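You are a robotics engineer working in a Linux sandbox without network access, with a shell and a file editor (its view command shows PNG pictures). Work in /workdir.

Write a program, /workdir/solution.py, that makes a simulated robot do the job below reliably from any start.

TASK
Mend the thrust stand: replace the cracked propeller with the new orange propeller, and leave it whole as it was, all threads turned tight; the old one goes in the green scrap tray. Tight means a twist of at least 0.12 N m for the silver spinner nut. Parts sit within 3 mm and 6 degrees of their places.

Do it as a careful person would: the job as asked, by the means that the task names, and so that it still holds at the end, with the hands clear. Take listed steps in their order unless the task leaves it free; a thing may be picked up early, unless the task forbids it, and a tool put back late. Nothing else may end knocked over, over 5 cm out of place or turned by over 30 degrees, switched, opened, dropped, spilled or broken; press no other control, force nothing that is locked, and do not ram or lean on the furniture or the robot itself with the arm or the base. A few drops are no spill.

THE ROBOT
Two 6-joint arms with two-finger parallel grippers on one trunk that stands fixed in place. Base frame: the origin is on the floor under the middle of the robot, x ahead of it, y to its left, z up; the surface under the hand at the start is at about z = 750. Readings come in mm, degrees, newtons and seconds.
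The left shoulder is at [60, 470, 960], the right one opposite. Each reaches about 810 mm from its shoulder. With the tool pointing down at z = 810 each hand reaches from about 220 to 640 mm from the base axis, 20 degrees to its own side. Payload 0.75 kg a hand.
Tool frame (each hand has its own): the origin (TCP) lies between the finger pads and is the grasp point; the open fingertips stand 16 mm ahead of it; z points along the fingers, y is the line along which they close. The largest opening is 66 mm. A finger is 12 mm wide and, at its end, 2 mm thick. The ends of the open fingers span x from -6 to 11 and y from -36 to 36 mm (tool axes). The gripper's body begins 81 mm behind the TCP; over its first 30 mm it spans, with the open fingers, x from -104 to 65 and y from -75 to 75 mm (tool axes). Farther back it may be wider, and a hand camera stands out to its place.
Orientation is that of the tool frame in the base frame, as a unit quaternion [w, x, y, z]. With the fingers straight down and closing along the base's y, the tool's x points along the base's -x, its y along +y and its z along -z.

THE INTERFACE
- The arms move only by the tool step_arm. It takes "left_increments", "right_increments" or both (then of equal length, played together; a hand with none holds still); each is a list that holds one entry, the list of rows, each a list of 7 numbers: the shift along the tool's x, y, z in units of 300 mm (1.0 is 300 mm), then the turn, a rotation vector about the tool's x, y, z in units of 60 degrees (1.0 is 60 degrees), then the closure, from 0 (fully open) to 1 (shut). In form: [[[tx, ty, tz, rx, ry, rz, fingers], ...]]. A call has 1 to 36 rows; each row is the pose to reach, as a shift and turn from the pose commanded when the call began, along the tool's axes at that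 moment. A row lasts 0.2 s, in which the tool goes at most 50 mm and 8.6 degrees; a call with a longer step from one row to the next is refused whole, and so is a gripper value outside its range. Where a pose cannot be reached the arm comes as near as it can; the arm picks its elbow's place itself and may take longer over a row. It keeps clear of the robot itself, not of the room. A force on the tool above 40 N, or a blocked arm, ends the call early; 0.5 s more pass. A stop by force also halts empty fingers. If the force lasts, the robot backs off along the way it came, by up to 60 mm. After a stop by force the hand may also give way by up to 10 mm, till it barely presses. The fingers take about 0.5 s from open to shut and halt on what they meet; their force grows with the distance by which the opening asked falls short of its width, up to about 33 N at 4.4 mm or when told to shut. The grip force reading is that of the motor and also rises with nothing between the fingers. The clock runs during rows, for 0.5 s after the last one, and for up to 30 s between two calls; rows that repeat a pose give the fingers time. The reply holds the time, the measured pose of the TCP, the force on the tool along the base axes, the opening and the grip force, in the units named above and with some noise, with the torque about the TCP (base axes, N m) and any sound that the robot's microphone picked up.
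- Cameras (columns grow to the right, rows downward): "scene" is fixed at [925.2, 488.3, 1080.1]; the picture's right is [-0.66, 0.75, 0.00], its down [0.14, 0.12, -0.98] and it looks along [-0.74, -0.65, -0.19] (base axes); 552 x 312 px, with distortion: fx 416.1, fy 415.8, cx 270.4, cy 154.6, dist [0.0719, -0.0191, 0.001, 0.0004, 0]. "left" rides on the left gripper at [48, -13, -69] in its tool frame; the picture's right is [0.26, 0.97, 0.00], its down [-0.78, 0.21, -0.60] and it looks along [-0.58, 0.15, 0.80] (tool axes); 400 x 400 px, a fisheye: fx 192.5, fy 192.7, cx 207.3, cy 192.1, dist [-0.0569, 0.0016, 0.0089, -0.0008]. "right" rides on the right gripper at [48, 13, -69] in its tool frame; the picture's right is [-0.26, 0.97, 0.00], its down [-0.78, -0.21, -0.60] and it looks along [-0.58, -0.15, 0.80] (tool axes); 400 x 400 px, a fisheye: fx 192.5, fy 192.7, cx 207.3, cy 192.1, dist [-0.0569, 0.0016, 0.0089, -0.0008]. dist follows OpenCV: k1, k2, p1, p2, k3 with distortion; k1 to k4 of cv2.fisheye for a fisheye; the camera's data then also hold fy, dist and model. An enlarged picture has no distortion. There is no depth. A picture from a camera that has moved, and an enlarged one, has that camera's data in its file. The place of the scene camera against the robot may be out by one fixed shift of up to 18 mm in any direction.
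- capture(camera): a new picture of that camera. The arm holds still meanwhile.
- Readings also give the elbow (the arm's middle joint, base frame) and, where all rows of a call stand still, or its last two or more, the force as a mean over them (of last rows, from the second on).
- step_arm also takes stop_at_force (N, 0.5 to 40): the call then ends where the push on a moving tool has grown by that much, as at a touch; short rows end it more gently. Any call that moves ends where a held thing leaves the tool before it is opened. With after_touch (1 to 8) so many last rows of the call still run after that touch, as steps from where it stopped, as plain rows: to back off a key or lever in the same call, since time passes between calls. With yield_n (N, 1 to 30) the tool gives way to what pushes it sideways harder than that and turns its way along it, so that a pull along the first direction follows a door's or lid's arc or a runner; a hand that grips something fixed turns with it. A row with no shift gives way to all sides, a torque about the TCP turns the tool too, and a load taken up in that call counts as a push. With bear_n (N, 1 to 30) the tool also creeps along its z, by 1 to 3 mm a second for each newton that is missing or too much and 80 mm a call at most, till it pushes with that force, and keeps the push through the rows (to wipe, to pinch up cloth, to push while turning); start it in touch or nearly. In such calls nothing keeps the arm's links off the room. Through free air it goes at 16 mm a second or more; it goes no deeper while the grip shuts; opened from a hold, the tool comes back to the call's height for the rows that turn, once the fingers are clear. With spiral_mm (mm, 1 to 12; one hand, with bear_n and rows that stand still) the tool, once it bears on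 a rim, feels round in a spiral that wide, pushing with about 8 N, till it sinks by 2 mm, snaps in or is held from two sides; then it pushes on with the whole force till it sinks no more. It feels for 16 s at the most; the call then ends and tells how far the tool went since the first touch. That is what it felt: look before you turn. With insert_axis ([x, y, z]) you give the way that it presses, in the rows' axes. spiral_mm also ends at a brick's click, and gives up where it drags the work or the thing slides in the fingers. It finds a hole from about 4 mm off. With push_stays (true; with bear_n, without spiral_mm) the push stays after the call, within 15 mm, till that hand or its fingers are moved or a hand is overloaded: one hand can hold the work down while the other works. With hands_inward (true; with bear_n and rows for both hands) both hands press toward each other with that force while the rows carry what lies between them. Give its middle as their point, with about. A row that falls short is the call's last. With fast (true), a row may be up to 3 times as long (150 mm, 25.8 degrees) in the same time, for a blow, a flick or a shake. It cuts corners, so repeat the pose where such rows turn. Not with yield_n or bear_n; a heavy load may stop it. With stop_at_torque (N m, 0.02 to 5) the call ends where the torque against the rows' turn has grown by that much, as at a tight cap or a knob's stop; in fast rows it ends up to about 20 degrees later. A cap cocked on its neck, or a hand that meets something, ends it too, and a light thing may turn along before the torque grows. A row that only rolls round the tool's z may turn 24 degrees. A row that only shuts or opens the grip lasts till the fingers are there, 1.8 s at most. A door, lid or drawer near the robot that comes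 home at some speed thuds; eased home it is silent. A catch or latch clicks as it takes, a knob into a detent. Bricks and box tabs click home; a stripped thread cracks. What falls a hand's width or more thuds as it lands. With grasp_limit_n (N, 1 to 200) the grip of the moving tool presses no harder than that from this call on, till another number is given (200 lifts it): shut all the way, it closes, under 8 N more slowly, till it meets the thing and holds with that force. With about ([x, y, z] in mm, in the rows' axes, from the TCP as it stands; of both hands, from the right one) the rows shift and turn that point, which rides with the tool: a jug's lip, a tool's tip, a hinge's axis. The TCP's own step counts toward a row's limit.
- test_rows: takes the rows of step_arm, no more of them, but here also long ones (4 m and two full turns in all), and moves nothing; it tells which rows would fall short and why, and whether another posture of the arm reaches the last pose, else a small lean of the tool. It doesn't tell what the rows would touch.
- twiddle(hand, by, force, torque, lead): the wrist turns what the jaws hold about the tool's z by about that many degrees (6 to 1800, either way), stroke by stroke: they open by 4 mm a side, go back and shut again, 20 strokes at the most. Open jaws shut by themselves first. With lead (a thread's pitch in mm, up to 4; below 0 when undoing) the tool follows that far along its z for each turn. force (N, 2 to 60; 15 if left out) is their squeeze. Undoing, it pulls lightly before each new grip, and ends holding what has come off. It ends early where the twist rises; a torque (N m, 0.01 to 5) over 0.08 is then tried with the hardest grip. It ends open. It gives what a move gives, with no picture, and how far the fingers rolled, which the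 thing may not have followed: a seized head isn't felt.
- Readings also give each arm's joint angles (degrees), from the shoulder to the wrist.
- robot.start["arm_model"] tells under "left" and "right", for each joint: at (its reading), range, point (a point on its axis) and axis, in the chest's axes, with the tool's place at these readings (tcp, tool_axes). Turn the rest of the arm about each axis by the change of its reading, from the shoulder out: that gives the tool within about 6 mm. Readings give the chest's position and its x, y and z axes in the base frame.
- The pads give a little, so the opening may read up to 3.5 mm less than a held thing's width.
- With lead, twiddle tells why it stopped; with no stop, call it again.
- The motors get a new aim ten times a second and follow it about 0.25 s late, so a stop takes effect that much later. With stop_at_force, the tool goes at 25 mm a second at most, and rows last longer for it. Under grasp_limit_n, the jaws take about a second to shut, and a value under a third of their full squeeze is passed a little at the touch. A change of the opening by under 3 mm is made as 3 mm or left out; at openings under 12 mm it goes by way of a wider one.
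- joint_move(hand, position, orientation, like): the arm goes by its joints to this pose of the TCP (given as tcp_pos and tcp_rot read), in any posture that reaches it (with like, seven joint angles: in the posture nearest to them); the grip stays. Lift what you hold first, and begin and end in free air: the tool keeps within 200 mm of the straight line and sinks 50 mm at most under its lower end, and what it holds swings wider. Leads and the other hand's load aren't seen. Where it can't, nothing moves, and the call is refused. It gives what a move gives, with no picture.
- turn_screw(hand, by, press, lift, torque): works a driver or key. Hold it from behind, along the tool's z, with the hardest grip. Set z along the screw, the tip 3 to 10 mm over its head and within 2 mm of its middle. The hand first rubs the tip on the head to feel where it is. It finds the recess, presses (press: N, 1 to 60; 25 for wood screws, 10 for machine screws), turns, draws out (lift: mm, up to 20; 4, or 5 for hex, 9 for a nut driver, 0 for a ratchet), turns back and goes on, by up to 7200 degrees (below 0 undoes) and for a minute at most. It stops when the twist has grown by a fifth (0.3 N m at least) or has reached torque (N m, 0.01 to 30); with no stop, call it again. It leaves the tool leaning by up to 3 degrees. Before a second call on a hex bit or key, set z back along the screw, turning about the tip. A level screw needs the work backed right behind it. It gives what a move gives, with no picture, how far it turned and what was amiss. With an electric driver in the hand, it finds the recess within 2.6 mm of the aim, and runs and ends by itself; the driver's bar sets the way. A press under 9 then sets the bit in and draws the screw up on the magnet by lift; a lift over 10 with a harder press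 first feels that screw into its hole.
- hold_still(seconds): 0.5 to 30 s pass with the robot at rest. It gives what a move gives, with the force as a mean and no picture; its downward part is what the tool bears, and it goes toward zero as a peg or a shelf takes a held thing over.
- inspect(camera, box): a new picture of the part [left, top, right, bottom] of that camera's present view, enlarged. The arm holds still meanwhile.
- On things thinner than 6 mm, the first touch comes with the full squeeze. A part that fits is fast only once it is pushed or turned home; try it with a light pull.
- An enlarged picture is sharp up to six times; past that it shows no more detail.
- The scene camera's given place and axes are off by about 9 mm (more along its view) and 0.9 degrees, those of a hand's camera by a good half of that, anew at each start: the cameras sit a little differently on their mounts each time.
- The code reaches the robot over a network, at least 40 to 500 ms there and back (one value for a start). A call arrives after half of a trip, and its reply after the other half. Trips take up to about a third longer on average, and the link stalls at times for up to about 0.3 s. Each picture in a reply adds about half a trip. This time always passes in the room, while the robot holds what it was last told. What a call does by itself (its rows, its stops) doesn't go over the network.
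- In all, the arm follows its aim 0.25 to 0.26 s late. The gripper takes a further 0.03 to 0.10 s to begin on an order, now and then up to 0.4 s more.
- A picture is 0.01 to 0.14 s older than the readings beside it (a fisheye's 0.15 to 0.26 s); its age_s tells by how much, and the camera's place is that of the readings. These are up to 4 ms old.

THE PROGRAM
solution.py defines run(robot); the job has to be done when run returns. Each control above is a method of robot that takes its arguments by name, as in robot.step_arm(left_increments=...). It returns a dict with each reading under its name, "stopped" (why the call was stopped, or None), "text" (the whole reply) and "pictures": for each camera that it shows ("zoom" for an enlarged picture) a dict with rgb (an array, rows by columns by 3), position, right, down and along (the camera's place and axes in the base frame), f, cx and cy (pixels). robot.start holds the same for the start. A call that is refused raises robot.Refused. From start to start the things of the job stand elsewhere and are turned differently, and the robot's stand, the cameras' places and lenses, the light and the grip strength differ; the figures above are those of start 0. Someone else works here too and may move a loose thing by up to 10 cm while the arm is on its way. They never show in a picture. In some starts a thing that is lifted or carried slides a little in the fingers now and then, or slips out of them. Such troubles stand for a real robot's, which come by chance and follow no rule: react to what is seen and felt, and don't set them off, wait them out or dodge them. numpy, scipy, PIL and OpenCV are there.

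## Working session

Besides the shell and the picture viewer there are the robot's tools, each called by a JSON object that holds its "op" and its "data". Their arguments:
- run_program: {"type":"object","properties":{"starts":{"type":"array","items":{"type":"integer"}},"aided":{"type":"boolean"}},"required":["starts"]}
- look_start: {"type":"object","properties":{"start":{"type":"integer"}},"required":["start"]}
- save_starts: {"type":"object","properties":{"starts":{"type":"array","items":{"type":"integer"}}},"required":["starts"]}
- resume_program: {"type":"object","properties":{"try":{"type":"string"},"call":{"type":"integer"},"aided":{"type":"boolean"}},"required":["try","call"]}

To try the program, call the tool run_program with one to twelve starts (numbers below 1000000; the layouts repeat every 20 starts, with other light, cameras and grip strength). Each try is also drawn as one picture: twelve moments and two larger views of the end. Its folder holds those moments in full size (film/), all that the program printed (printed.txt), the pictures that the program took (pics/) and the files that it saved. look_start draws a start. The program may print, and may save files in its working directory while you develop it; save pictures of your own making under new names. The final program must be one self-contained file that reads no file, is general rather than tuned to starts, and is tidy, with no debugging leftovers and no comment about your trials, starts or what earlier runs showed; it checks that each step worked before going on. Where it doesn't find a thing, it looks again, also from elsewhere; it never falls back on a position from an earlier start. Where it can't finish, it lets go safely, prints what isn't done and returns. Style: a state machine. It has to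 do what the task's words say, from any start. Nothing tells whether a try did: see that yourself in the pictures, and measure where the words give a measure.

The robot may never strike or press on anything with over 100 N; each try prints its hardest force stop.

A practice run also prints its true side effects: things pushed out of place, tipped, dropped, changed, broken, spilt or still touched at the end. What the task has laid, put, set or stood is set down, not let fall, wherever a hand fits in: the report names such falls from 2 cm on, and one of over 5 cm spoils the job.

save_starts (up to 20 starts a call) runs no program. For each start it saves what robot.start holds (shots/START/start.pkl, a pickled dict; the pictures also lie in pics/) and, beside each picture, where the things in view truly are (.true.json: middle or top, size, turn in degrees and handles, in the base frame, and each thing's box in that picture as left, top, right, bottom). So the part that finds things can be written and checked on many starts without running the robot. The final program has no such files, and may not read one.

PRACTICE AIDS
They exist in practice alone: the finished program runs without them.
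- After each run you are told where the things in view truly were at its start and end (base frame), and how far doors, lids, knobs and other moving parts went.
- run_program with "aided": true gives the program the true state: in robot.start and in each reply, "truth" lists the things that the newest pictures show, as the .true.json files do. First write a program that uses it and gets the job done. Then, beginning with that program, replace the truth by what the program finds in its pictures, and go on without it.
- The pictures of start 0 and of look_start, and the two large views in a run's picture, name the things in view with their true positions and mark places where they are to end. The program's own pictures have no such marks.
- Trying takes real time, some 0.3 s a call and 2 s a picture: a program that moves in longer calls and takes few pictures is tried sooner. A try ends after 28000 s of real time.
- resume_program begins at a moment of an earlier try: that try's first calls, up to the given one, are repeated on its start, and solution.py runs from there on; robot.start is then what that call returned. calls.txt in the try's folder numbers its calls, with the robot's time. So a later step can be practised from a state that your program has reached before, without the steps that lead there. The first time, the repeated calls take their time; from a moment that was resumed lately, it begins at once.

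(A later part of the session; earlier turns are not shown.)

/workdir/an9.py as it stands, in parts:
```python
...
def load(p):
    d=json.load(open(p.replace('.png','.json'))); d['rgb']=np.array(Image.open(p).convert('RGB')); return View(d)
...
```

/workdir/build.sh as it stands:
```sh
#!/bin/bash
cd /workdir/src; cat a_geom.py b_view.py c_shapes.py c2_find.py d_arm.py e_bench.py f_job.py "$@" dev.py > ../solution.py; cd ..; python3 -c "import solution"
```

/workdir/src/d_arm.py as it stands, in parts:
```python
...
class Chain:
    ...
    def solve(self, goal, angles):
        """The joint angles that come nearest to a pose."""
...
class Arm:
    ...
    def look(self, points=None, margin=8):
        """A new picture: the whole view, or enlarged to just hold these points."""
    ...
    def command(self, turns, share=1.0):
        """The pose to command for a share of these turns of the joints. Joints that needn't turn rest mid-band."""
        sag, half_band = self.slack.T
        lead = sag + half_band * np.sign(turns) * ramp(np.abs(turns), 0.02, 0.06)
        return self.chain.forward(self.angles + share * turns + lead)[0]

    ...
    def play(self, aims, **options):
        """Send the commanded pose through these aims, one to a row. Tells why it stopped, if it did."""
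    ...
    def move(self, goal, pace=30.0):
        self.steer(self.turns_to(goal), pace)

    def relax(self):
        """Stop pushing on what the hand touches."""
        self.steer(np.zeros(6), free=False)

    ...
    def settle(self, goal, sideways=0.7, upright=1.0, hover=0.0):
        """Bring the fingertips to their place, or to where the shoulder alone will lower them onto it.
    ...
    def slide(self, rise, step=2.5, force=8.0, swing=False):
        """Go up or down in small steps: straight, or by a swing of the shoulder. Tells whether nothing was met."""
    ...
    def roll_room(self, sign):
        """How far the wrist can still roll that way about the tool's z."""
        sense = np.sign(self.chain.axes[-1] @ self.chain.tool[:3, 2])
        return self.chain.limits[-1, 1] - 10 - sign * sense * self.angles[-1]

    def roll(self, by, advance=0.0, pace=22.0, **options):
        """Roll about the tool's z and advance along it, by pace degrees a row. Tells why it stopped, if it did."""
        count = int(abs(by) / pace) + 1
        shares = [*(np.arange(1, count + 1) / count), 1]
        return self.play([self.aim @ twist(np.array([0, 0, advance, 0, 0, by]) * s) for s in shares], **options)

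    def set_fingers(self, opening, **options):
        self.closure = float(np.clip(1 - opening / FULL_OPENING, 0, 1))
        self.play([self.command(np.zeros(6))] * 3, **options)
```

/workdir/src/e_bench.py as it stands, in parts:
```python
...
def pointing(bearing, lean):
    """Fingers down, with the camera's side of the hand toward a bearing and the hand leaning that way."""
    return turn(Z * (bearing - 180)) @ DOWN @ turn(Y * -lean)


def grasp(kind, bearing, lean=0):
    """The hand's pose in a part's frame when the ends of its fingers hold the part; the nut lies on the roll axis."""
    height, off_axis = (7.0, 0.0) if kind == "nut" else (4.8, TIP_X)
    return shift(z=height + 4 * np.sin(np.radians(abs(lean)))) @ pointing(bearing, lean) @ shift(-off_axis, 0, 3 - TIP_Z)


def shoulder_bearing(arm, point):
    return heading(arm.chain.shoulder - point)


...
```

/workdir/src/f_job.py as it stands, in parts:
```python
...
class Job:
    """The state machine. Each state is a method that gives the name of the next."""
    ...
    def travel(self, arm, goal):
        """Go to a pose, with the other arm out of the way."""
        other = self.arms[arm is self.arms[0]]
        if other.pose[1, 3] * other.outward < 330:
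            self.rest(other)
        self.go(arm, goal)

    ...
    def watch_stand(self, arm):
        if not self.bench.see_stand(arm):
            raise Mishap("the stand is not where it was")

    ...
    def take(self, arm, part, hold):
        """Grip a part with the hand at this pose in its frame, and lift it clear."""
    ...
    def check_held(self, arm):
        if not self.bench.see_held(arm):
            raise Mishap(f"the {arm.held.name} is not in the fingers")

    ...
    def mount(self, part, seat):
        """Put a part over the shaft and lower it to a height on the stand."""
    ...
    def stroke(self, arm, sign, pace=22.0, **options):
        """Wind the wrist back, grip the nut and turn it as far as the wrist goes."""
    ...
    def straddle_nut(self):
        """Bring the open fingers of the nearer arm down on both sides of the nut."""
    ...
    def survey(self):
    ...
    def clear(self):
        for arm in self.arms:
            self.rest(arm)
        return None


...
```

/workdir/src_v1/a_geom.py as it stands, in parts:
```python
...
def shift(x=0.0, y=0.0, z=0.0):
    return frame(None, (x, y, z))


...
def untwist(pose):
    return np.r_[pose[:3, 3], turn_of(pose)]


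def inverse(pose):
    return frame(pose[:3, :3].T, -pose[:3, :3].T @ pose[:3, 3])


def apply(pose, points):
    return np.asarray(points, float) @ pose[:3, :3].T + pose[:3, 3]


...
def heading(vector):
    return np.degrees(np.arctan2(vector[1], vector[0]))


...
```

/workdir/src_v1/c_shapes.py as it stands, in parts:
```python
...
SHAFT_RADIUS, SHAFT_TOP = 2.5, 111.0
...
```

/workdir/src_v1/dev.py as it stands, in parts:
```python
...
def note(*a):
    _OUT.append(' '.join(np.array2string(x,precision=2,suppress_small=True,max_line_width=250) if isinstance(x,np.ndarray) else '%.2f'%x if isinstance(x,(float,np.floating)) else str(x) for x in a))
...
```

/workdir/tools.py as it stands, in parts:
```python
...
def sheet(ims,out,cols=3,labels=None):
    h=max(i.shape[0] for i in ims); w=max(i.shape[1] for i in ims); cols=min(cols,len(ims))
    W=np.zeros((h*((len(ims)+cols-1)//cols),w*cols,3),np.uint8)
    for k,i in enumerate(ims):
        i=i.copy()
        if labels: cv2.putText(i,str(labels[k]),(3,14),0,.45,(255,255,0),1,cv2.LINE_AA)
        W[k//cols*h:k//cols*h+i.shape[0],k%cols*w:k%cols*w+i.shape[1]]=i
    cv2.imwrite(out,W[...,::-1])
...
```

```bash
cd /workdir && ls runs/ && ls runs/014_start7 && grep -v "    #\|settle\|slide" runs/014_start7/notes.txt | cut -c1-150 | tail -120
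```

```text
002_start0
003_start7
004_start14
004_start19
004_start7
005_start7
006_start7
007_start7
008_start7
009_start7
010_start0
011_start7
012_start7
013_start7
014_start7
015_start7
016_start7
calls.txt
film
film.png
log.pkl
notes.txt
pics
printed.txt
solution.py
on stand? [119.9   18.96   0.51   0.45   0.67 -87.26]
    T#359 nut:(445, 44, 765, 68, 0)
    T#360 nut:(444, 45, 767, 68, 1)
    T#361 nut:(445, 43, 771, 68, 0)
    T#362 nut:(445, 43, 775, 68, 0)
    T#363 nut:(446, 42, 779, 68, 0)
    T#364 nut:(446, 42, 907, 70, 2)
    T#365 nut:(324, 25, 904, 96, 1)
see_stand left False 0.84 200 tilt [0.05 0.04] z 748.45 moved [ 0.03 -0.12 -0.06]
fit_part spinner nut hand 0.68 69 [-0.13 -0.39 -8.4  -1.69  1.31  0.  ]
held [ 0.69 -0.45 27.82] axis [-0.04  0.03 -1.  ] x [-1.    0.01  0.04]
    T#368 nut:(328, 31, 879, 97, 2)
see_stand left False 0.90 173 tilt [ 0.13 -0.09] z 750.45 moved [-0.09  0.18  0.01]
    T#370 nut:(326, 28, 879, 97, 2)
    T#371 nut:(326, 29, 879, 97, 2)
    T#372 nut:(326, 28, 879, 97, 2)
    T#373 nut:(325, 27, 878, 97, 2)
    T#374 nut:(325, 28, 876, 97, 2)
    T#375 nut:(325, 27, 875, 97, 2)
    T#376 nut:(326, 27, 875, 98, 2)
    T#379 nut:(326, 26, 876, 98, 2)
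MOUNT spinner nut (0, 0) depth -1.49 [  0.08  -2.89 112.49  -1.69   0.15 -59.33]
    T#380 nut:(326, 26, 879, 98, 3)
    T#381 nut:(325, 27, 880, 98, 2)
fit_part spinner nut hand 0.66 67 [-0.09  0.    0.13 -0.02  0.11 -0.  ]
held [ 0.78 -0.45 27.68] axis [-0.04  0.03 -1.  ] x [-1.    0.01  0.04]
    T#383 nut:(326, 31, 879, 97, 1)
see_stand left False 0.82 159 tilt [ 0.04 -0.02] z 749.61 moved [-0.33 -0.3   0.04]
    T#385 nut:(327, 28, 879, 97, 2)
    T#386 nut:(325, 28, 879, 97, 2)
    T#387 nut:(326, 28, 879, 97, 2)
    T#388 nut:(326, 26, 878, 97, 2)
    T#389 nut:(326, 26, 876, 97, 2)
    T#390 nut:(325, 27, 875, 97, 2)
    T#391 nut:(326, 26, 875, 97, 2)
MOUNT spinner nut (0, 0) depth -2.23 [  0.32  -3.16 113.23  -1.32   0.03 -59.98]
    T#396 nut:(326, 25, 879, 97, 2)
    T#397 nut:(325, 26, 881, 97, 2)
fit_part spinner nut hand 0.68 68 [-0.16  0.06  0.04  0.21  0.65  0.  ]
held [ 0.94 -0.38 27.64] axis [-0.05  0.03 -1.  ] x [-1.    0.01  0.05]
    T#399 nut:(326, 29, 878, 97, 2)
see_stand left False 0.87 169 tilt [-0.08  0.03] z 750.25 moved [ 0.09  0.12 -0.01]
    T#401 nut:(326, 26, 879, 97, 2)
    T#402 nut:(327, 28, 879, 97, 2)
    T#403 nut:(326, 29, 879, 97, 2)
    T#404 nut:(327, 26, 879, 97, 2)
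    T#405 nut:(327, 27, 879, 97, 2)
    T#406 nut:(326, 27, 878, 97, 2)
    T#407 nut:(326, 28, 878, 97, 2)
    T#411 nut:(327, 28, 879, 97, 2)
    T#414 nut:(327, 30, 875, 97, 2)
    T#415 nut:(327, 29, 875, 97, 2)
    T#419 nut:(327, 29, 875, 96, 2)
    T#421 nut:(327, 30, 875, 96, 2)
MOUNT spinner nut (0.8, 0) depth -1.92 [  1.62   1.22 112.92   0.66   0.21 -60.57]
    T#422 nut:(327, 30, 880, 97, 2)
fit_part spinner nut hand 0.69 69 [-0.04 -0.03  0.05 -0.05  0.04  0.  ]
held [ 0.98 -0.41 27.59] axis [-0.05  0.03 -1.  ] x [-1.    0.01  0.05]
    T#424 nut:(325, 29, 878, 97, 2)
    T#425 nut:(325, 29, 879, 97, 2)
see_stand left False 0.83 164 tilt [ 0.01 -0.07] z 749.78 moved [ 0.34 -0.09  0.05]
    T#426 nut:(326, 28, 878, 97, 2)
    T#429 nut:(326, 28, 879, 97, 2)
    T#432 nut:(325, 28, 879, 97, 2)
    T#433 nut:(326, 28, 879, 97, 2)
    T#434 nut:(325, 29, 874, 97, 1)
    T#435 nut:(324, 29, 874, 97, 1)
    T#436 nut:(325, 30, 872, 97, 0)
MOUNT spinner nut (-0.8, 0) depth 1.04 [ -0.79   1.49 109.96   0.33   0.8  -60.44]
    T#441 nut:(325, 30, 876, 97, 0)
    T#442 nut:(324, 31, 876, 97, 0)
    T#443 nut:(324, 31, 880, 97, 0)
fit_part spinner nut hand 0.68 68 [-0.13 -0.1  -0.12 -0.48  0.67  0.  ]
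held [ 1.12 -0.51 27.71] axis [-0.06  0.03 -1.  ] x [-1.    0.01  0.06]
    T#445 nut:(324, 29, 879, 97, 2)
see_stand left False 0.84 166 tilt [ 0.11 -0.01] z 750.00 moved [-0.09  0.1  -0.02]
    T#447 nut:(325, 28, 879, 97, 2)
    T#448 nut:(325, 29, 878, 97, 2)
    T#449 nut:(326, 29, 878, 97, 2)
    T#450 nut:(325, 28, 877, 97, 2)
    T#451 nut:(325, 29, 875, 97, 2)
    T#452 nut:(325, 29, 875, 97, 1)
    T#453 nut:(325, 30, 872, 97, 0)
    T#456 washer:(325, 29, 848, -85, 0)
    T#457 washer:(325, 30, 848, -85, 0)
MOUNT spinner nut (0, 0.8) depth 1.21 [ -0.94   1.29 109.79   0.19   0.91 -60.22]
    T#458 nut:(325, 29, 876, 97, 0)
    T#459 nut:(325, 30, 879, 97, 0)
fit_part spinner nut hand 0.70 71 [-0.19 -0.11 -0.12 -0.42  0.72  0.  ]
held [ 1.31 -0.63 27.81] axis [-0.07  0.04 -1.  ] x [-1.    0.01  0.07]
    T#461 nut:(325, 29, 878, 97, 2)
see_stand left False 0.84 167 tilt [-0.04  0.08] z 750.04 moved [-0.03  0.08 -0.03]
    T#463 nut:(325, 28, 878, 97, 2)
    T#465 nut:(326, 28, 878, 97, 2)
    T#466 nut:(325, 28, 878, 97, 2)
    T#467 nut:(326, 28, 878, 97, 2)
    T#468 nut:(327, 26, 879, 97, 3)
    T#469 nut:(326, 27, 879, 97, 2)
    T#470 nut:(327, 26, 879, 97, 2)
    T#471 nut:(326, 27, 875, 97, 2)
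    T#472 nut:(326, 26, 875, 97, 2)
    T#473 nut:(327, 26, 875, 97, 2)
    T#474 washer:(325, 29, 848, -85, 0) nut:(327, 26, 875, 97, 1)
    T#475 nut:(327, 25, 875, 97, 1)
MOUNT spinner nut (0, -0.8) depth -1.97 [  1.89  -4.13 112.97  -0.34  -0.34 -60.63]
    T#478 nut:(327, 24, 878, 97, 1)
    T#479 nut:(327, 25, 881, 97, 1)
Traceback (most recent call last):
  File "solution.py", line 1450, in run
    try: _main(r)
         ~~~~~^^^
  File "solution.py", line 1418, in run
    state = getattr(job, state)()
  File "solution.py", line 1390, in fit_nut
    self.mount(self.bench.nut, SEAT["nut"] + THREAD_LENGTH)
    ~~~~~~~~~~^^^^^^^^^^^^^^^^^^^^^^^^^^^^^^^^^^^^^^^^^^^^^
  File "solution.py", line 1276, in mount
    raise Mishap(f"the {part.name} does not go over the shaft")
<run_path>.Mishap: the spinner nut does not go over the shaft
```

```bash
cd /workdir && cat an19.py an20.py; cat shots/7/pics/*scene.true.json | head -c 3000
```

```text
from tools import *
import sys
record_fits()
try: r=replay(sys.argv[1])
except Exception as e: print(e)
ims=[];lab=[]
for view,pose,shape,res,i,scr in FITS:
    if shape is S.nut_outline:
        view.screens=scr
        ims.append(overlay(view,res[0],shape,sc=420/view.size[0])); lab.append(f'{i} {res[1]:.2f}')
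print(len(ims),lab, view.size)
sel=[int(a) for a in sys.argv[2:]]
sheet([ims[k] for k in sel],'tmp/a.png',3,[lab[k] for k in sel])
from tools import *
import sys
record_fits()
try: r=replay(sys.argv[1])
except Exception as e: print(e)
ims=[];lab=[]
for view,pose,shape,res,i,scr in FITS:
    if shape is S.tray_outline:
        view.screens=scr
        ims.append(overlay(view,res[0],shape,sc=1.6)); lab.append(f'{i} {res[1]:.2f}')
sheet(ims,'tmp/a.png',3,lab)
{"time_s": 0.0, "things": [{"name": "new orange propeller", "centre": [327.0, 176.0, 772.0], "size": [178.0, 19.0, 9.0], "yaw": 24.0, "tilt": 0, "foot_top_z": [768.0, 777.0], "box": [367, 230, 428, 277]}, {"name": "blue thrust washer", "centre": [325.0, 30.0, 848.0], "size": [22.0, 22.0, 9.0], "yaw": -90.0, "tilt": 0, "foot_top_z": [844.0, 853.0], "box": [301, 198, 314, 206]}, {"name": "silver spinner nut", "centre": [325.0, 30.0, 867.0], "size": [24.0, 24.0, 28.0], "yaw": -90.0, "tilt": 0, "foot_top_z": [853.0, 881.0], "box": [301, 183, 315, 200]}, {"name": "cracked propeller", "centre": [325.0, 30.0, 839.0], "size": [178.0, 19.0, 9.0], "yaw": -90.0, "tilt": 0, "foot_top_z": [835.0, 844.0], "box": [257, 203, 361, 212]}, {"name": "green scrap tray", "top": [346.0, -190.0, 754.0], "size": [82.0, 202.0], "yaw": -89.0}, {"name": "propeller peg", "centre": [327.0, 176.0, 763.0], "size": [50.0, 70.0, 27.0], "yaw": -66.0, "tilt": 0, "foot_top_z": [750.0, 777.0], "box": [370, 248, 414, 275]}, {"name": "thrust stand", "centre": [325.0, 30.0, 806.0], "size": [130.0, 110.0, 111.0], "yaw": -90.0, "tilt": 0, "foot_top_z": [750.0, 861.0], "box": [265, 210, 345, 271]}, {"name": "green scrap tray", "centre": [346.0, -190.0, 761.0], "size": [90.0, 210.0, 22.0], "yaw": -89.0, "tilt": 0, "foot_top_z": [750.0, 772.0], "box": [131, 217, 221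, 283]}, {"name": "red propeller nut", "centre": [586.0, -179.0, 947.0], "size": [13.0, 11.0, 18.0], "yaw": -90.0, "tilt": 0, "foot_top_z": [938.0, 956.0], "box": [100, 175, 112, 192]}, {"name": "motor bell", "centre": [586.0, -179.0, 925.0], "moves": "turns", "axis": [0.0, 0.0, 1.0], "pivot": [586.0, -179.0, 908.0], "now": 0.0, "shut_open": [0.0, 360.0], "box": [93, 189, 121, 215]}, {"name": "roll stick", "centre": [295.0, 402.0, 816.0], "handles": [[295.0, 402.0, 821.0]], "moves": "turns", "axis": [1.0, 0.0, 0.0], "pivot": [295.0, 402.0, 788.0], "now": -0.0, "shut_open": [-25.0, 25.0], "box": [537, 221, 545, 242]}, {"name": "long-nose pliers", "centre": [595.0, -205.0, 759.0], "size": [148.0, 33.0, 11.0], "yaw": -85.0, "tilt": 0, "foot_top_z": [754.0, 765.0]}, {"name": "pliers handle", "centre": [612.0, -189.0, 759.0], "moves": "turns", "axis": [0.0, 0.0, -1.0], "pivot": [605.0, -226.0, 755.0], "now": -0.0, "shut_open": [0.0, 35.0]}, {"name": "transmitter power button", "centre": [295.0, 450.0, 792.0], "handles": [[295.0, 450.0, 794.0]], "moves": "slides", "axis": [0.0, 0.0, -1.0], "now": -0.0, "shut_open": [0.0, 2.0]}, {"name": "radio transmitter", "centre": [317.0, 450.0, 771.0], "size": [180.0, 215.0, 42.0], "yaw": -90.0, "tilt": 0, "foot_top_z": [750.0, 792.0], "box": [493, 224, 556, 288]}, {"name": "blue spudger", "centre": [652.0, -143.0, 757.0], "size": [143.0, 7.0, 3.0], "yaw": -106.0, "tilt": 0, "foot_top_z": [755.0, 759.0]}]}
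```

```bash
cd /workdir && cat > src/x5.py <<'EOF'


def run(robot):
    job = Job(robot)
    bench = job.bench
    job.survey()
    arm = job.straddle_nut()
    def state(tag, rep=None):
        lead = (arm.chain.solve(arm.aim, arm.angles) - arm.angles)[-1]
        note(tag, "j6", arm.angles[-1], "lead", lead, "tq", arm.torque, "F", arm.force, "open", arm.opening)
    def centre():
        job.watch_stand(arm)
        bearing = heading((inverse(bench.stand) @ arm.pose)[:3, 0])
        arm.settle(bench.stand @ shift(z=103) @ grasp("nut", bearing))
    arm.roll(arm.roll_room(1) - 100)
    centre()
    state("free")
    for k in range(3):
        arm.roll(-3); state("free ccw")
    for k in range(3):
        arm.roll(3); state("free cw")
    arm.set_fingers(0); state("grip")
    for k in range(12):
        arm.roll(-2); state("ccw")
    for k in range(4):
        arm.roll(-40); state("ccw40")
    for k in range(3):
        arm.roll(40); state("cw40")
    for k in range(70):
        arm.roll(2.5); state("cw")
        if abs(arm.torque) > 1.2: break
    arm.set_fingers(44); state("open")
    job.watch_stand(arm)
    job.clear()
EOF
./build.sh x5.py
```

```text
(no output)
```

{"op": "run_program", "data": {"starts": [7], "aided": true}}

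```text
start 7: the program ran to its end; ended at 196 s after 155 calls; force stops 0; side effects: none; picture: runs/017_start7/film.png
truly, at the start (base frame, mm): new orange propeller middle [327.0, 176.0, 772.0], turned 24.0 degrees; blue thrust washer middle [325.0, 30.0, 848.0], turned -90.0 degrees; silver spinner nut middle [325.0, 30.0, 867.0], turned -90.0 degrees; cracked propeller middle [325.0, 30.0, 839.0], turned -90.0 degrees; green scrap tray top [346.0, -190.0, 754.0], turned -89.0 degrees; propeller peg middle [327.0, 176.0, 763.0], turned -66.0 degrees; thrust stand middle [325.0, 30.0, 806.0], turned -90.0 degrees; green scrap tray middle [346.0, -190.0, 761.0], turned -89.0 degrees; red propeller nut middle [586.0, -179.0, 947.0], turned -90.0 degrees; motor bell middle [586.0, -179.0, 925.0], turned to 0.0 degrees (shut 0.0, open 360.0); roll stick middle [295.0, 402.0, 816.0], turned to -0.0 degrees (shut -25.0, open 25.0); long-nose pliers middle [595.0, -205.0, 759.0], turned -85.0 degrees; pliers handle middle [612.0, -189.0, 759.0], turned to -0.0 degrees (shut 0.0, open 35.0); transmitter power button middle [295.0, 450.0, 792.0], slid to -0.0 (shut 0.0, open 2.0); radio transmitter middle [317.0, 450.0, 771.0], turned -90.0 degrees; blue spudger middle [652.0, -143.0, 757.0], turned -106.0 degrees
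truly, at the end (base frame, mm): new orange propeller middle [327.0, 176.0, 772.0], turned 24.0 degrees; blue thrust washer middle [316.0, 31.0, 848.0], turned -96.0 degrees; silver spinner nut middle [316.0, 31.0, 867.0], turned -91.0 degrees; cracked propeller middle [316.0, 31.0, 839.0], turned -96.0 degrees; green scrap tray top [346.0, -190.0, 754.0], turned -89.0 degrees; roll stick middle [295.0, 402.0, 816.0], turned to -0.0 degrees (shut -25.0, open 25.0); radio transmitter middle [317.0, 450.0, 771.0], turned -90.0 degrees; green scrap tray middle [346.0, -190.0, 761.0], turned -89.0 degrees; tare button middle [482.0, 475.0, 772.0], slid to -0.0 (shut 0.0, open 2.0); propeller peg middle [327.0, 176.0, 763.0], turned -66.0 degrees; red propeller nut middle [586.0, -520.0, 947.0], turned -90.0 degrees; motor bell middle [586.0, -520.0, 925.0], turned to 0.0 degrees (shut 0.0, open 360.0); red propeller nut middle [586.0, -179.0, 947.0], turned -90.0 degrees; spare radio receiver middle [570.0, -494.0, 763.0], turned -63.0 degrees; motor bell middle [586.0, -179.0, 925.0], turned to 0.0 degrees (shut 0.0, open 360.0); bench scale middle [550.0, 520.0, 761.0], turned -90.0 degrees
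truly, parts that move: motor bell turns from 0 (shut) to 360 (open) degrees: 0 at the start, 0 to 0 on the way, 0 at the end; roll stick turns from -25 (shut) to 25 (open) degrees: -0 at the start, -0 to -0 on the way, -0 at the end; pliers handle turns from 0 (shut) to 35 (open) degrees: -0 at the start, -0 to -0 on the way, -0 at the end; transmitter power button slides from 0 (shut) to 2 (open) mm: -0 at the start, -0 to -0 on the way, -0 at the end; throttle stick turns from -25 (shut) to 25 (open) degrees: -25 at the start, -25 to -25 on the way, -25 at the end; arming switch turns from -25 (shut) to 25 (open) degrees: -25 at the start, -25 to -25 on the way, -25 at the end; tare button slides from 0 (shut) to 2 (open) mm: -0 at the start, -0 to -0 on the way, -0 at the end; motor bell turns from 0 (shut) to 360 (open) degrees: 0 at the start, 0 to 0 on the way, 0 at the end
```

```bash
cd /workdir && grep -v "    #\|settle\|slide" runs/017_start7/notes.txt | cut -c1-130 | sed -n '/^free/,$p' | awk '/T#/{printf "   %s", substr($0,5,200); print ""; next}{print}' | sed 's/washer:([^)]*)//; s/old:([^)]*)//' | paste - - | cut -c1-190
```

```text
free j6 -64.63 lead -0.09 tq 0.01 F [-0.4 -1.2  0.1] open 44.00	free ccw j6 -61.87 lead 0.15 tq 0.05 F [-3.8  6.5 -1.5] open 44.00
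free ccw j6 -59.02 lead 0.29 tq 0.06 F [-2.1  4.1 -1.7] open 44.00	free ccw j6 -55.97 lead 0.24 tq 0.10 F [-0.3  1.2 -0.7] open 44.00
free cw j6 -58.22 lead -0.51 tq -0.07 F [-2.   2.7 -0.5] open 44.00	free cw j6 -61.21 lead -0.51 tq -0.08 F [ 0.1 -0.1  0.3] open 44.00
free cw j6 -64.09 lead -0.63 tq -0.05 F [-1.   2.4 -0.2] open 44.00	grip j6 -64.30 lead 0.19 tq -0.01 F [-3.1  4.2  0.8] open 22.30
ccw j6 -62.08 lead -0.03 tq 0.01 F [-0.7  1.6  0.7] open 21.80	ccw j6 -60.42 lead 0.31 tq 0.06 F [-1.   2.5 -0.9] open 21.40
ccw j6 -58.65 lead 0.54 tq 0.15 F [-0.5  1.8 -1.3] open 21.40	ccw j6 -56.81 lead 0.70 tq 0.23 F [-1.9  1.7 -0.5] open 21.20
   T#65 nut:(325, 30, 867, -89, 0)	ccw j6 -54.57 lead 0.46 tq 0.21 F [ 0.4  0.6 -0.4] open 21.20
   T#66 nut:(325, 30, 867, -87, 0)	ccw j6 -52.68 lead 0.57 tq 0.30 F [-1.   3.4 -1.1] open 21.20
   T#67 nut:(325, 30, 867, -85, 0)	ccw j6 -50.77 lead 0.66 tq 0.29 F [-1.1  3.7  0.3] open 21.20
   T#68 nut:(325, 30, 867, -83, 0)	ccw j6 -48.64 lead 0.53 tq 0.29 F [-0.3  1.5 -0.5] open 21.20
   T#69 nut:(325, 30, 867, -82, 0)	ccw j6 -46.75 lead 0.64 tq 0.30 F [0.2 4.  1. ] open 21.20
   T#70 nut:(325, 30, 867, -79, 0)	ccw j6 -44.72 lead 0.61 tq 0.24 F [-0.5  3.8  0. ] open 21.20
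   T#71 nut:(325, 30, 867, -77, 0)	ccw j6 -42.77 lead 0.65 tq 0.26 F [-0.9  3.5  0.3] open 21.20
   T#72 nut:(325, 30, 867, -75, 0)	ccw j6 -40.81 lead 0.70 tq 0.21 F [-1.1  3.6 -0.1] open 21.20
   T#73 nut:(325, 30, 867, -35, 0)	ccw40 j6 -0.59 lead 0.46 tq 0.11 F [-0.5  0.6 -0.1] open 21.20
   T#74 nut:(325, 30, 868, 5, 0)	ccw40 j6 39.62 lead 0.24 tq 0.08 F [-2.2  5.1 -0.6] open 21.20
   T#75 nut:(325, 30, 868, 45, 0)	ccw40 j6 79.55 lead 0.30 tq 0.07 F [ 0.2 -1.3  1.6] open 21.20
   T#76 nut:(325, 30, 868, 85, 0)	ccw40 j6 119.58 lead 0.28 tq 0.07 F [0.8 0.  1.8] open 21.20
   T#77 nut:(325, 30, 868, 46, 0)	cw40 j6 80.25 lead -0.40 tq -0.10 F [ 3.4 -4.1  1.7] open 21.20
   T#78 nut:(325, 30, 868, 6, 0)	cw40 j6 40.34 lead -0.48 tq -0.13 F [-0.2 -0.9  0.4] open 21.20
   T#79 nut:(325, 30, 867, -34, 0)	cw40 j6 0.20 lead -0.33 tq -0.10 F [ 1.8 -3.9 -0.2] open 21.20
   T#80 nut:(325, 30, 867, -37, 0)	cw j6 -2.35 lead -0.28 tq -0.13 F [ 2.9 -5.3  2.1] open 21.20
   T#81 nut:(325, 30, 867, -39, 0)	cw j6 -4.54 lead -0.59 tq -0.10 F [-2.1  1.9  0.8] open 21.20
   T#82 nut:(325, 30, 867, -42, 0)	cw j6 -7.04 lead -0.59 tq -0.07 F [-0.8  0.9 -1. ] open 21.20
   T#83 nut:(325, 30, 867, -44, 0)	cw j6 -9.55 lead -0.58 tq -0.12 F [-0.4  0.9 -0.4] open 21.20
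   T#84 nut:(325, 30, 867, -47, 0)	cw j6 -11.94 lead -0.68 tq -0.09 F [-3.3  6.3  0.3] open 21.20
   T#85 nut:(325, 30, 867, -49, 0)	cw j6 -14.89 lead -0.23 tq -0.11 F [ 1.1 -2.   0. ] open 21.20
   T#86 nut:(325, 30, 867, -52, 0)	cw j6 -16.94 lead -0.68 tq -0.14 F [-3.5  5.7 -0.6] open 21.20
   T#87 nut:(325, 30, 867, -54, 0)	cw j6 -19.61 lead -0.51 tq -0.07 F [ 0.1 -1.   1.2] open 21.20
   T#88 nut:(325, 30, 867, -57, 0)	cw j6 -22.46 lead -0.17 tq -0.13 F [ 1.5 -2.6  1.6] open 21.20
   T#89 nut:(325, 30, 867, -59, 0)	cw j6 -24.52 lead -0.60 tq -0.12 F [-1.2  1.7 -0.2] open 21.20
   T#90 nut:(325, 30, 867, -62, 0)	cw j6 -27.08 lead -0.54 tq -0.07 F [-1.6  1.9  0.7] open 21.20
   T#91 nut:(325, 30, 867, -64, 0)	cw j6 -29.58 lead -0.54 tq -0.13 F [ 3.3 -6.6  3.7] open 21.20
   T#92 nut:(325, 30, 867, -67, 0)	cw j6 -31.86 lead -0.76 tq -0.10 F [-1.2  1.3  0.7] open 21.20
   T#93 nut:(325, 30, 867, -69, 0)	cw j6 -34.76 lead -0.36 tq -0.17 F [-1.2  1.  -0.1] open 21.20
   T#94 nut:(325, 30, 867, -72, 0)	cw j6 -36.95 lead -0.66 tq -0.14 F [ 3.2 -6.1  0.8] open 21.20
   T#95 nut:(325, 30, 867, -74, 0)	cw j6 -39.39 lead -0.73 tq -0.18 F [-1.3  1.2  0.8] open 21.20
   T#96 nut:(325, 30, 867, -77, 0)	cw j6 -41.93 lead -0.68 tq -0.19 F [-4.7  7.1 -0.4] open 21.20
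   T#97 nut:(325, 30, 867, -79, 0)	cw j6 -44.54 lead -0.57 tq -0.19 F [ 1.6 -2.6  0.3] open 21.20
   T#98 nut:(325, 30, 867, -82, 0)	cw j6 -46.88 lead -0.73 tq -0.26 F [-1.5  1.1  0.2] open 21.20
   T#99 nut:(325, 30, 867, -84, 0)	cw j6 -49.43 lead -0.68 tq -0.27 F [-0.9  0.5 -0.5] open 21.20
   T#100 nut:(325, 30, 867, -86, 0)	cw j6 -51.96 lead -0.65 tq -0.25 F [ 3.6 -5.7  2.7] open 21.20
   T#101 nut:(325, 30, 867, -89, 0)	cw j6 -54.12 lead -0.99 tq -0.28 F [-0.8 -0.1  0.1] open 21.20
   T#102 nut:(325, 30, 867, -90, 0)	cw j6 -56.77 lead -0.83 tq -0.40 F [-3.3  2.3 -0.7] open 21.20
cw j6 -58.86 lead -1.25 tq -0.50 F [-5.6  6.4 -0.1] open 21.40	cw j6 -61.12 lead -1.49 tq -0.52 F [-3.9  3.6 -0.5] open 21.60
cw j6 -64.02 lead -1.08 tq -0.54 F [ 2.8 -5.3  2.7] open 21.90	cw j6 -66.53 lead -1.08 tq -0.49 F [-0.3 -0.2  1.4] open 22.30
cw j6 -68.89 lead -1.22 tq -0.48 F [ 2.9 -5.5  3.1] open 22.30	cw j6 -71.58 lead -1.03 tq -0.43 F [0.9 0.2 1.7] open 22.40
cw j6 -74.20 lead -0.91 tq -0.36 F [-0.6  0.9 -0.6] open 22.60	cw j6 -76.68 lead -0.92 tq -0.40 F [-1.7  2.6  0.4] open 22.60
cw j6 -79.54 lead -0.56 tq -0.30 F [-1.   3.2 -0.2] open 22.30	cw j6 -81.53 lead -1.07 tq -0.59 F [-1.3  2.   0.6] open 22.30
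cw j6 -84.60 lead -0.51 tq -0.27 F [ 0.   0.5 -0.2] open 21.80	cw j6 -86.93 lead -0.68 tq -0.26 F [ 0.5  0.1 -0.1] open 21.40
cw j6 -89.37 lead -0.73 tq -0.25 F [ 1.3 -0.9 -0.1] open 21.10	cw j6 -92.03 lead -0.58 tq -0.25 F [-1.5  6.   0.5] open 20.90
cw j6 -94.40 lead -0.70 tq -0.30 F [ 4.7 -6.8  2.3] open 20.70	cw j6 -96.47 lead -1.13 tq -0.28 F [-1.2  5.2 -0.7] open 20.70
cw j6 -99.14 lead -0.96 tq -0.32 F [-2.5  6.4 -0.3] open 20.70	cw j6 -101.60 lead -1.00 tq -0.34 F [-1.4  5.5 -0.5] open 20.40
   T#121  nut:(325, 30, 867, -91, 0)  stand:(325, 30, 806, -91, 0)	cw j6 -103.94 lead -1.16 tq -0.62 F [-1.4  5.1 -0.1] open 20.20
   T#122 nut:(324, 30, 867, -91, 0)	cw j6 -106.84 lead -0.76 tq -0.09 F [ 4.9 -2.7  0.6] open 19.60
cw j6 -109.55 lead -0.55 tq -0.19 F [ 4.  -1.8 -0.1] open 18.70	cw j6 -112.14 lead -0.46 tq -0.18 F [ 2.8 -1.3  0.3] open 18.00
   T#125   stand:(324, 30, 806, -91, 0)	cw j6 -114.68 lead -0.42 tq -0.17 F [ 2.6 -0.5 -0.1] open 17.50
   T#126  nut:(322, 29, 867, -93, 0)  stand:(322, 29, 806, -93, 0)	cw j6 -117.16 lead -0.44 tq -0.13 F [ 0.2  0.3 -0.8] open 17.20
   T#127  nut:(320, 28, 867, -94, 0)  stand:(320, 28, 806, -94, 0)	cw j6 -119.56 lead -0.54 tq -0.13 F [ 1.4 -1.3 -0.5] open 17.00
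   T#128  nut:(319, 28, 867, -95, 0)  stand:(319, 28, 806, -95, 0)	cw j6 -121.83 lead -0.77 tq -0.12 F [ 3.8 -6.5 -0.3] open 16.70
   T#129  nut:(319, 27, 867, -95, 0)  stand:(319, 27, 806, -95, 0)	cw j6 -124.55 lead -0.55 tq -0.18 F [ 3.9 -5.7 -0.2] open 16.30
   T#130  nut:(318, 27, 867, -96, 0)  stand:(318, 27, 806, -96, 0)	cw j6 -126.97 lead -0.63 tq -0.21 F [ 1.3 -1.  -0.5] open 16.20
   T#131  nut:(316, 26, 867, -98, 0)  stand:(316, 26, 806, -98, 0)	cw j6 -128.94 lead -1.16 tq -0.25 F [ 2.5 -4.  -0.6] open 16.00
   T#132  nut:(315, 26, 867, -99, 0)  stand:(315, 26, 806, -99, 0)	cw j6 -131.59 lead -1.01 tq -0.24 F [-0.1 -1.2 -0.7] open 15.60
   T#133  nut:(313, 26, 867, -101, 0)  stand:(313, 26, 806, -101, 0)	cw j6 -134.09 lead -1.01 tq -0.34 F [ 0.2 -2.3 -0.1] open 15.50
   T#134  	cw j6 -136.34 lead -1.26 tq -0.42 F [ 0.4 -4.7 -0.3] open 15.30
   T#135  nut:(313, 27, 867, -101, 0)  stand:(313, 27, 806, -101, 0)	cw j6 -139.71 lead -0.39 tq -0.04 F [ 3.2 -5.9 -0.4] open 14.30
   T#136  nut:(316, 31, 867, -91, 0)  stand:(316, 31, 806, -96, 0)	cw j6 -142.37 lead -0.23 tq -0.10 F [ 4.4 -4.6  0.1] open 7.30
   T#137   stand:(316, 31, 806, -97, 0)	cw j6 -144.65 lead -0.45 tq -0.20 F [ 7.3 -9.9  0. ] open 7.10
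   T#138 	cw j6 -147.41 lead -0.19 tq -0.09 F [  7.8 -10.9  -3.7] open 6.30
   T#139  	!#139 stopped in row 1 (left hand): the held thing left the tool; the commanded pose is now the measured one ['stopped in row 1 (l
cw j6 -147.85 lead -0.01 tq -0.01 F [ 2.7 -1.5  0.8] open 0.00	cw j6 -149.84 lead -0.53 tq -0.07 F [ 0.9 -0.7  0.3] open 0.00
cw j6 -152.31 lead -0.56 tq -0.09 F [-1.1  3.3 -0.8] open 0.00	cw j6 -154.82 lead -0.55 tq -0.11 F [-2.5  4.8 -0.8] open 0.00
cw j6 -157.38 lead -0.49 tq -0.06 F [ 2.9 -4.2  0.1] open 0.00	cw j6 -159.81 lead -0.56 tq -0.10 F [ 0.9 -0.6 -0.6] open 0.00
cw j6 -162.07 lead -0.80 tq -0.11 F [ 0.3 -2.2 -0.9] open 0.00	cw j6 -165.12 lead -0.25 tq -0.09 F [ 0.4 -2.2 -2. ] open 0.00
cw j6 -167.15 lead -0.72 tq -0.10 F [ 1.1 -2.1 -1.7] open 0.00	cw j6 -170.24 lead -0.14 tq -0.09 F [-1.2  1.2 -2.3] open 0.00
cw j6 -172.45 lead -0.43 tq -0.10 F [ 3.3 -6.8  1.2] open 0.00	open j6 -172.52 lead 0.05 tq -0.01 F [-0.2 -0.5 -0.7] open 43.50
see_stand left False 0.66 118 tilt [-0.17  0.08] z 749.96 moved [-9.02  2.79 -6.62]	
```

```bash
cd /workdir && cat > src/x6.py <<'EOF'


def run(robot):
    job = Job(robot)
    bench = job.bench
    job.survey()
    arm = job.arms[0]
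    target = apply(bench.stand, Z * 115)
    job.travel(arm, shift(*target) @ shift(-95, 0, 100) @ pointing(180, 20) @ shift(*-arm.mount[:3, 3]))
    arm.move(shift(*target) @ shift(-125, 0, 3) @ pointing(180, 20) @ shift(*-arm.mount[:3, 3]), 15)
    note("side", untwist(arm.pose @ arm.mount), target)
    v = arm.look(apply(bench.stand, [Z * 100, Z * 133]))
    v = arm.look(apply(bench.stand, [Z * 80, Z * 133]))
    arm.move(shift(*target) @ shift(-95, 0, 100) @ pointing(180, 20) @ shift(*-arm.mount[:3, 3]), 15)
    arm = job.straddle_nut()
    turned = 0
    while turned < 360 * 7:
        turned += job.stroke(arm, -1)[0]
    arm.roll(arm.roll_room(1) / 2)
    part = bench.nut
    hold = grasp("nut", shoulder_bearing(arm, bench.stand[:3, 3]) - heading(bench.stand[:3, 0]))
    job.take(arm, part, hold)
    def above_tip(gap, offset=(0, 0)):
        return bench.stand @ shift(*offset, SHAFT_TOP + gap) @ inverse(part.pose)
    def where():
        return untwist(inverse(bench.stand) @ arm.pose @ part.pose)
    for offset, n in (((0,0),6), ((2,0),6), ((0,2.5),6), ((-3,0),6), ((0,-3),6), ((2,2),3), ((-2,2),3), ((2,-2),10)):
        arm.move(above_tip(5), pace=10.0)
        job.watch_stand(arm)
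        job.check_held(arm)
        arm.settle(above_tip(2.5, offset), 0.6, 1.5)
        note("BEFORE", offset, where())
        arm.play([arm.aim] * 4, bear_n=n, spiral_mm=4)
        note("AFTER", where(), arm.force)
        arm.aim = arm.command(np.zeros(6))
        arm.relax()
        job.check_held(arm)
        note("AFTER2", where(), arm.force)
        arm.slide(7, 3.0)
    job.clear()
EOF
./build.sh x6.py
```

```text
(no output)
```

{"op": "run_program", "data": {"starts": [7], "aided": true}}

```text
start 7: the program ran to its end; ended at 282 s after 171 calls; force stops 0; side effects: ts nut is still touched; picture: runs/018_start7/film.png
truly, at the start (base frame, mm): new orange propeller middle [327.0, 176.0, 772.0], turned 24.0 degrees; blue thrust washer middle [325.0, 30.0, 848.0], turned -90.0 degrees; silver spinner nut middle [325.0, 30.0, 867.0], turned -90.0 degrees; cracked propeller middle [325.0, 30.0, 839.0], turned -90.0 degrees; green scrap tray top [346.0, -190.0, 754.0], turned -89.0 degrees; propeller peg middle [327.0, 176.0, 763.0], turned -66.0 degrees; thrust stand middle [325.0, 30.0, 806.0], turned -90.0 degrees; green scrap tray middle [346.0, -190.0, 761.0], turned -89.0 degrees; red propeller nut middle [586.0, -179.0, 947.0], turned -90.0 degrees; motor bell middle [586.0, -179.0, 925.0], turned to 0.0 degrees (shut 0.0, open 360.0); roll stick middle [295.0, 402.0, 816.0], turned to -0.0 degrees (shut -25.0, open 25.0); long-nose pliers middle [595.0, -205.0, 759.0], turned -85.0 degrees; pliers handle middle [612.0, -189.0, 759.0], turned to -0.0 degrees (shut 0.0, open 35.0); transmitter power button middle [295.0, 450.0, 792.0], slid to -0.0 (shut 0.0, open 2.0); radio transmitter middle [317.0, 450.0, 771.0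], turned -90.0 degrees; blue spudger middle [652.0, -143.0, 757.0], turned -106.0 degrees
truly, at the end (base frame, mm): new orange propeller middle [327.0, 176.0, 772.0], turned 24.0 degrees; blue thrust washer middle [325.0, 30.0, 848.0], turned -90.0 degrees; silver spinner nut middle [325.0, 30.0, 872.0], turned 11.0 degrees; cracked propeller middle [325.0, 30.0, 839.0], turned -90.0 degrees; green scrap tray top [346.0, -190.0, 754.0], turned -89.0 degrees; thrust stand middle [325.0, 30.0, 806.0], turned -90.0 degrees; propeller peg middle [327.0, 176.0, 763.0], turned -66.0 degrees; green scrap tray middle [346.0, -190.0, 761.0], turned -89.0 degrees; red propeller nut middle [586.0, -520.0, 947.0], turned -90.0 degrees; motor bell middle [586.0, -520.0, 925.0], turned to 0.0 degrees (shut 0.0, open 360.0); motor bell middle [586.0, -179.0, 925.0], turned to 0.0 degrees (shut 0.0, open 360.0); red propeller nut middle [586.0, -179.0, 947.0], turned -90.0 degrees; spare radio receiver middle [570.0, -494.0, 763.0], turned -63.0 degrees; long-nose pliers middle [595.0, -205.0, 759.0], turned -85.0 degrees; voltage checker middle [660.0, 151.0, 756.0], turned -10.0 degrees; roll stick middle [295.0, 402.0, 816.0], turned to -0.0 degrees (shut -25.0, open 25.0)
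truly, parts that move: motor bell turns from 0 (shut) to 360 (open) degrees: 0 at the start, 0 to 0 on the way, 0 at the end; roll stick turns from -25 (shut) to 25 (open) degrees: -0 at the start, -0 to -0 on the way, -0 at the end; pliers handle turns from 0 (shut) to 35 (open) degrees: -0 at the start, -0 to -0 on the way, -0 at the end; transmitter power button slides from 0 (shut) to 2 (open) mm: -0 at the start, -0 to -0 on the way, -0 at the end; throttle stick turns from -25 (shut) to 25 (open) degrees: -25 at the start, -25 to -25 on the way, -25 at the end; arming switch turns from -25 (shut) to 25 (open) degrees: -25 at the start, -25 to -25 on the way, -25 at the end; tare button slides from 0 (shut) to 2 (open) mm: -0 at the start, -0 to -0 on the way, -0 at the end; motor bell turns from 0 (shut) to 360 (open) degrees: 0 at the start, 0 to 0 on the way, 0 at the end
, in run
    try: _main(r)
         ~~~~~^^^
  File "solution.py", line 1455, in run
    job.check_held(arm)
    ~~~~~~~~~~~~~~^^^^^
  File "solution.py", line 1216, in check_held
    raise Mishap(f"the {arm.held.name} is not in the fingers")
<run_path>.Mishap: the spinner nut is not in the fingers
```

```bash
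cd /workdir && grep -v "    #\|settle\|slide" runs/018_start7/notes.txt | cut -c1-330 | sed -n '/^side/,$p' | grep -v "see_stand" | tail -70; ls runs/018_start7/pics | head -40
```

```text
nut seen 107.39 [  1.02  -0.42 108.74  -0.65  -0.37   0.  ]
    T#119 nut:(325, 30, 872, 28, 1)
STROKE -1 329.59 None torque 0.07 22.40
    T#120 nut:(325, 30, 872, 28, 0)
fit_part spinner nut stand 0.72 101 [ 0.62 -0.12  0.99 -1.04 -0.55  0.  ]
nut seen 108.00 [  0.62  -0.12 108.99  -1.04  -0.55   0.  ]
    T#125 nut:(325, 30, 873, 28, 0)
    T#126 nut:(325, 30, 874, -2, 0)
STROKE -1 329.91 None torque 0.03 21.40
    T#127 nut:(325, 30, 872, -2, 0)
fit_part spinner nut stand 0.73 103 [ 1.23 -0.22  1.1  -0.83 -0.54  0.  ]
nut seen 108.00 [  1.23  -0.22 109.1   -0.83  -0.54   0.  ]
    T#136 nut:(325, 30, 873, -2, 0)
fit_part spinner nut hand 0.67 68 [-1.18  1.36  1.94  1.05  1.22 -0.  ]
held [ 1.66 -0.08 18.72] axis [-0.02  0.   -1.  ] x [-0.57  0.82  0.02]
on stand? [ -1.18   1.36 109.94   1.05   1.22  -0.  ]
    T#139 nut:(325, 31, 875, -2, 0)
    T#140 nut:(325, 31, 877, -2, 1)
    T#141 nut:(324, 31, 880, -2, 1)
    T#142 nut:(326, 29, 878, -2, 1)
fit_part spinner nut hand 0.71 72 [-0.04 -0.07  0.02 -0.28  0.14 -0.  ]
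held [ 1.62 -0.15 18.7 ] axis [-0.02  0.01 -1.  ] x [-0.57  0.82  0.02]
    T#145 nut:(326, 28, 876, -2, 1)
    T#146 nut:(326, 29, 876, -2, 1)
BEFORE (0, 0) [  0.5   -0.15 113.79   0.11   0.26   0.08]
    T#148 nut:(325, 30, 872, 3, 0)
!#148 stopped in row 4 (left hand): it sank and bears again, or is held from two sides; the commanded pose is now the measured one ['the left tool went since the first touch: [-2.3, 3.5, -3.5]', 'stopped in row 4 (left hand): it sank and bears again, or is held from two sides; the commanded pose is now the measured one'] [327.3,
AFTER [ -0.72   0.65 109.08  -1.79  -0.65   0.16] [ 0.4 -1.8  0.1]
fit_part spinner nut hand 0.71 71 [ 0.03 -0.02 -0.12  1.95  1.56  0.  ]
held [ 1.58 -0.14 18.82] axis [-0.06  0.01 -1.  ] x [-0.57  0.82  0.05]
AFTER2 [ -0.69   0.62 108.96   0.16   0.92   0.15] [ 1.9 -2.6 -0.2]
    T#151 nut:(325, 30, 873, 3, 0)
    T#152 nut:(324, 31, 876, 3, 0)
    T#153 nut:(324, 32, 878, 3, 1)
    T#154 nut:(325, 30, 877, 3, 1)
    T#155 nut:(325, 30, 878, 3, 1)
fit_part spinner nut hand 0.74 74 [ 0.06  0.07 -0.    0.26 -0.24  0.  ]
held [ 1.61 -0.05 18.83] axis [-0.07  0.01 -1.  ] x [-0.57  0.82  0.04]
    T#157 nut:(326, 29, 877, 3, 1)
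    T#158 nut:(327, 29, 878, 3, 2)
BEFORE (2, 0) [  2.21  -0.2  114.63  -0.02  -0.96   0.07]
    T#159 nut:(333, 21, 871, 11, 7)
!#159 stopped in row 4 (left hand): it sank and bears again, or is held from two sides; the commanded pose is now the measured one ['the left tool went since the first touch: [2.0, -1.8, -5.0]', 'stopped in row 4 (left hand): it sank and bears again, or is held from two sides; the commanded pose is now the measured one'] [334.2,
AFTER [  8.16  -7.48 107.5   -2.11  -2.54   0.  ] [-0.4 -1.4  2.2]
    T#160 nut:(334, 21, 871, 11, 7)
fit_part spinner nut hand 0.51 55 [ 3.44 -3.46 -4.08 -0.32  3.44 -0.  ]
held [-2.92  0.78 23.22] axis [-0.1   0.06 -0.99] x [-0.56  0.82  0.1 ]
AFTER2 [ 11.78 -11.09 103.81  -2.44   0.9   -0.07] [-0.3 -0.3  0.4]
    T#163 nut:(333, 22, 874, 11, 8)
    T#164 nut:(333, 22, 877, 11, 8)
    T#165 nut:(322, 32, 882, 11, 9)
fit_part spinner nut hand 0.50 51 [-1.39  0.03 -0.05  1.97  0.93 -0.  ]
held [-2.11 -0.35 23.12] axis [-0.13  0.05 -0.99] x [-0.56  0.82  0.12]
    T#168 nut:(323, 35, 881, 11, 7)
BEFORE (0, 2.5) [ -0.44   2.79 113.44   0.22   0.04  -0.28]
    T#169 nut:(325, 30, 872, 11, 0)
!#169 None ['the left tool went since the first touch: [-2.5, -0.5, -3.8]'] [325.2, 29.1, 876.6] F [8.8, -8.4, 6.8] open 21.40
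AFTER [  2.46  -3.44 104.79  -2.86  -1.45   0.49] [ 8.8 -8.4  6.8]
fit_part spinner nut hand 0.41 40 [-3.39  3.22  4.63 -2.07  1.65 -0.  ]
Traceback (most recent call last):
  File "solution.py", line 1490, in run
    try: _main(r)
         ~~~~~^^^
  File "solution.py", line 1455, in run
    job.check_held(arm)
    ~~~~~~~~~~~~~~^^^^^
  File "solution.py", line 1216, in check_held
    raise Mishap(f"the {arm.held.name} is not in the fingers")
<run_path>.Mishap: the spinner nut is not in the fingers

000_left.json
000_left.png
000_right.json
000_right.png
000_scene.json
000_scene.png
001_zoom.json
001_zoom.png
002_zoom.json
002_zoom.png
006_right.json
006_right.png
010_left.json
010_left.png
012_left.json
012_left.png
014_left.json
014_left.png
015_zoom.json
015_zoom.png
016_zoom.json
016_zoom.png
018_left.json
018_left.png
022_right.json
022_right.png
023_zoom.json
023_zoom.png
024_zoom.json
024_zoom.png
028_left.json
028_left.png
032_right.json
032_right.png
036_left.json
036_left.png
040_right.json
040_right.png
043_right.json
043_right.png
```

```bash
cd /workdir && grep "^side\|#4[0-9] \|#5[0-9] " runs/018_start7/notes.txt | head -20; ls runs/018_start7/pics | sed -n 40,60p; python3 - <<'EOF'
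from tools import *
st,calls=pickle.load(open('runs/018_start7/log.pkl','rb'))
ims=[]
for i,(n,k,rep) in enumerate(calls):
    if n=='inspect' and 40<i<50:
        p=rep['pictures']['zoom']; print(i,p['rgb'].shape,p['f'],p['position'],p['along']); ims.append(cv2.resize(np.asarray(p['rgb'],np.uint8),(800,800),interpolation=cv2.INTER_CUBIC))
sheet(ims[:2],'tmp/a.png',2)
EOF
```

```text
side [205.01  23.27 870.04  79.73 106.35  52.2 ] [328.66  23.17 865.  ]
    #42 inspect left
    #43 inspect left
    #48 inspect left
    #51 inspect left
043_right.png
047_left.json
047_left.png
049_left.json
049_left.png
053_zoom.json
053_zoom.png
054_zoom.json
054_zoom.png
061_zoom.json
061_zoom.png
064_zoom.json
064_zoom.png
081_zoom.json
081_zoom.png
083_zoom.json
083_zoom.png
091_zoom.json
091_zoom.png
093_zoom.json
093_zoom.png
41 (400, 400, 3) 661.0 [202.3  16.4 868.4] [ 0.85  0.14 -0.51]
42 (400, 400, 3) 523.1 [202.3  16.4 868.4] [ 0.85  0.14 -0.51]
47 (400, 400, 3) 299.2 [287.5  49.9 978.3] [ 0.46 -0.39 -0.8 ]
```

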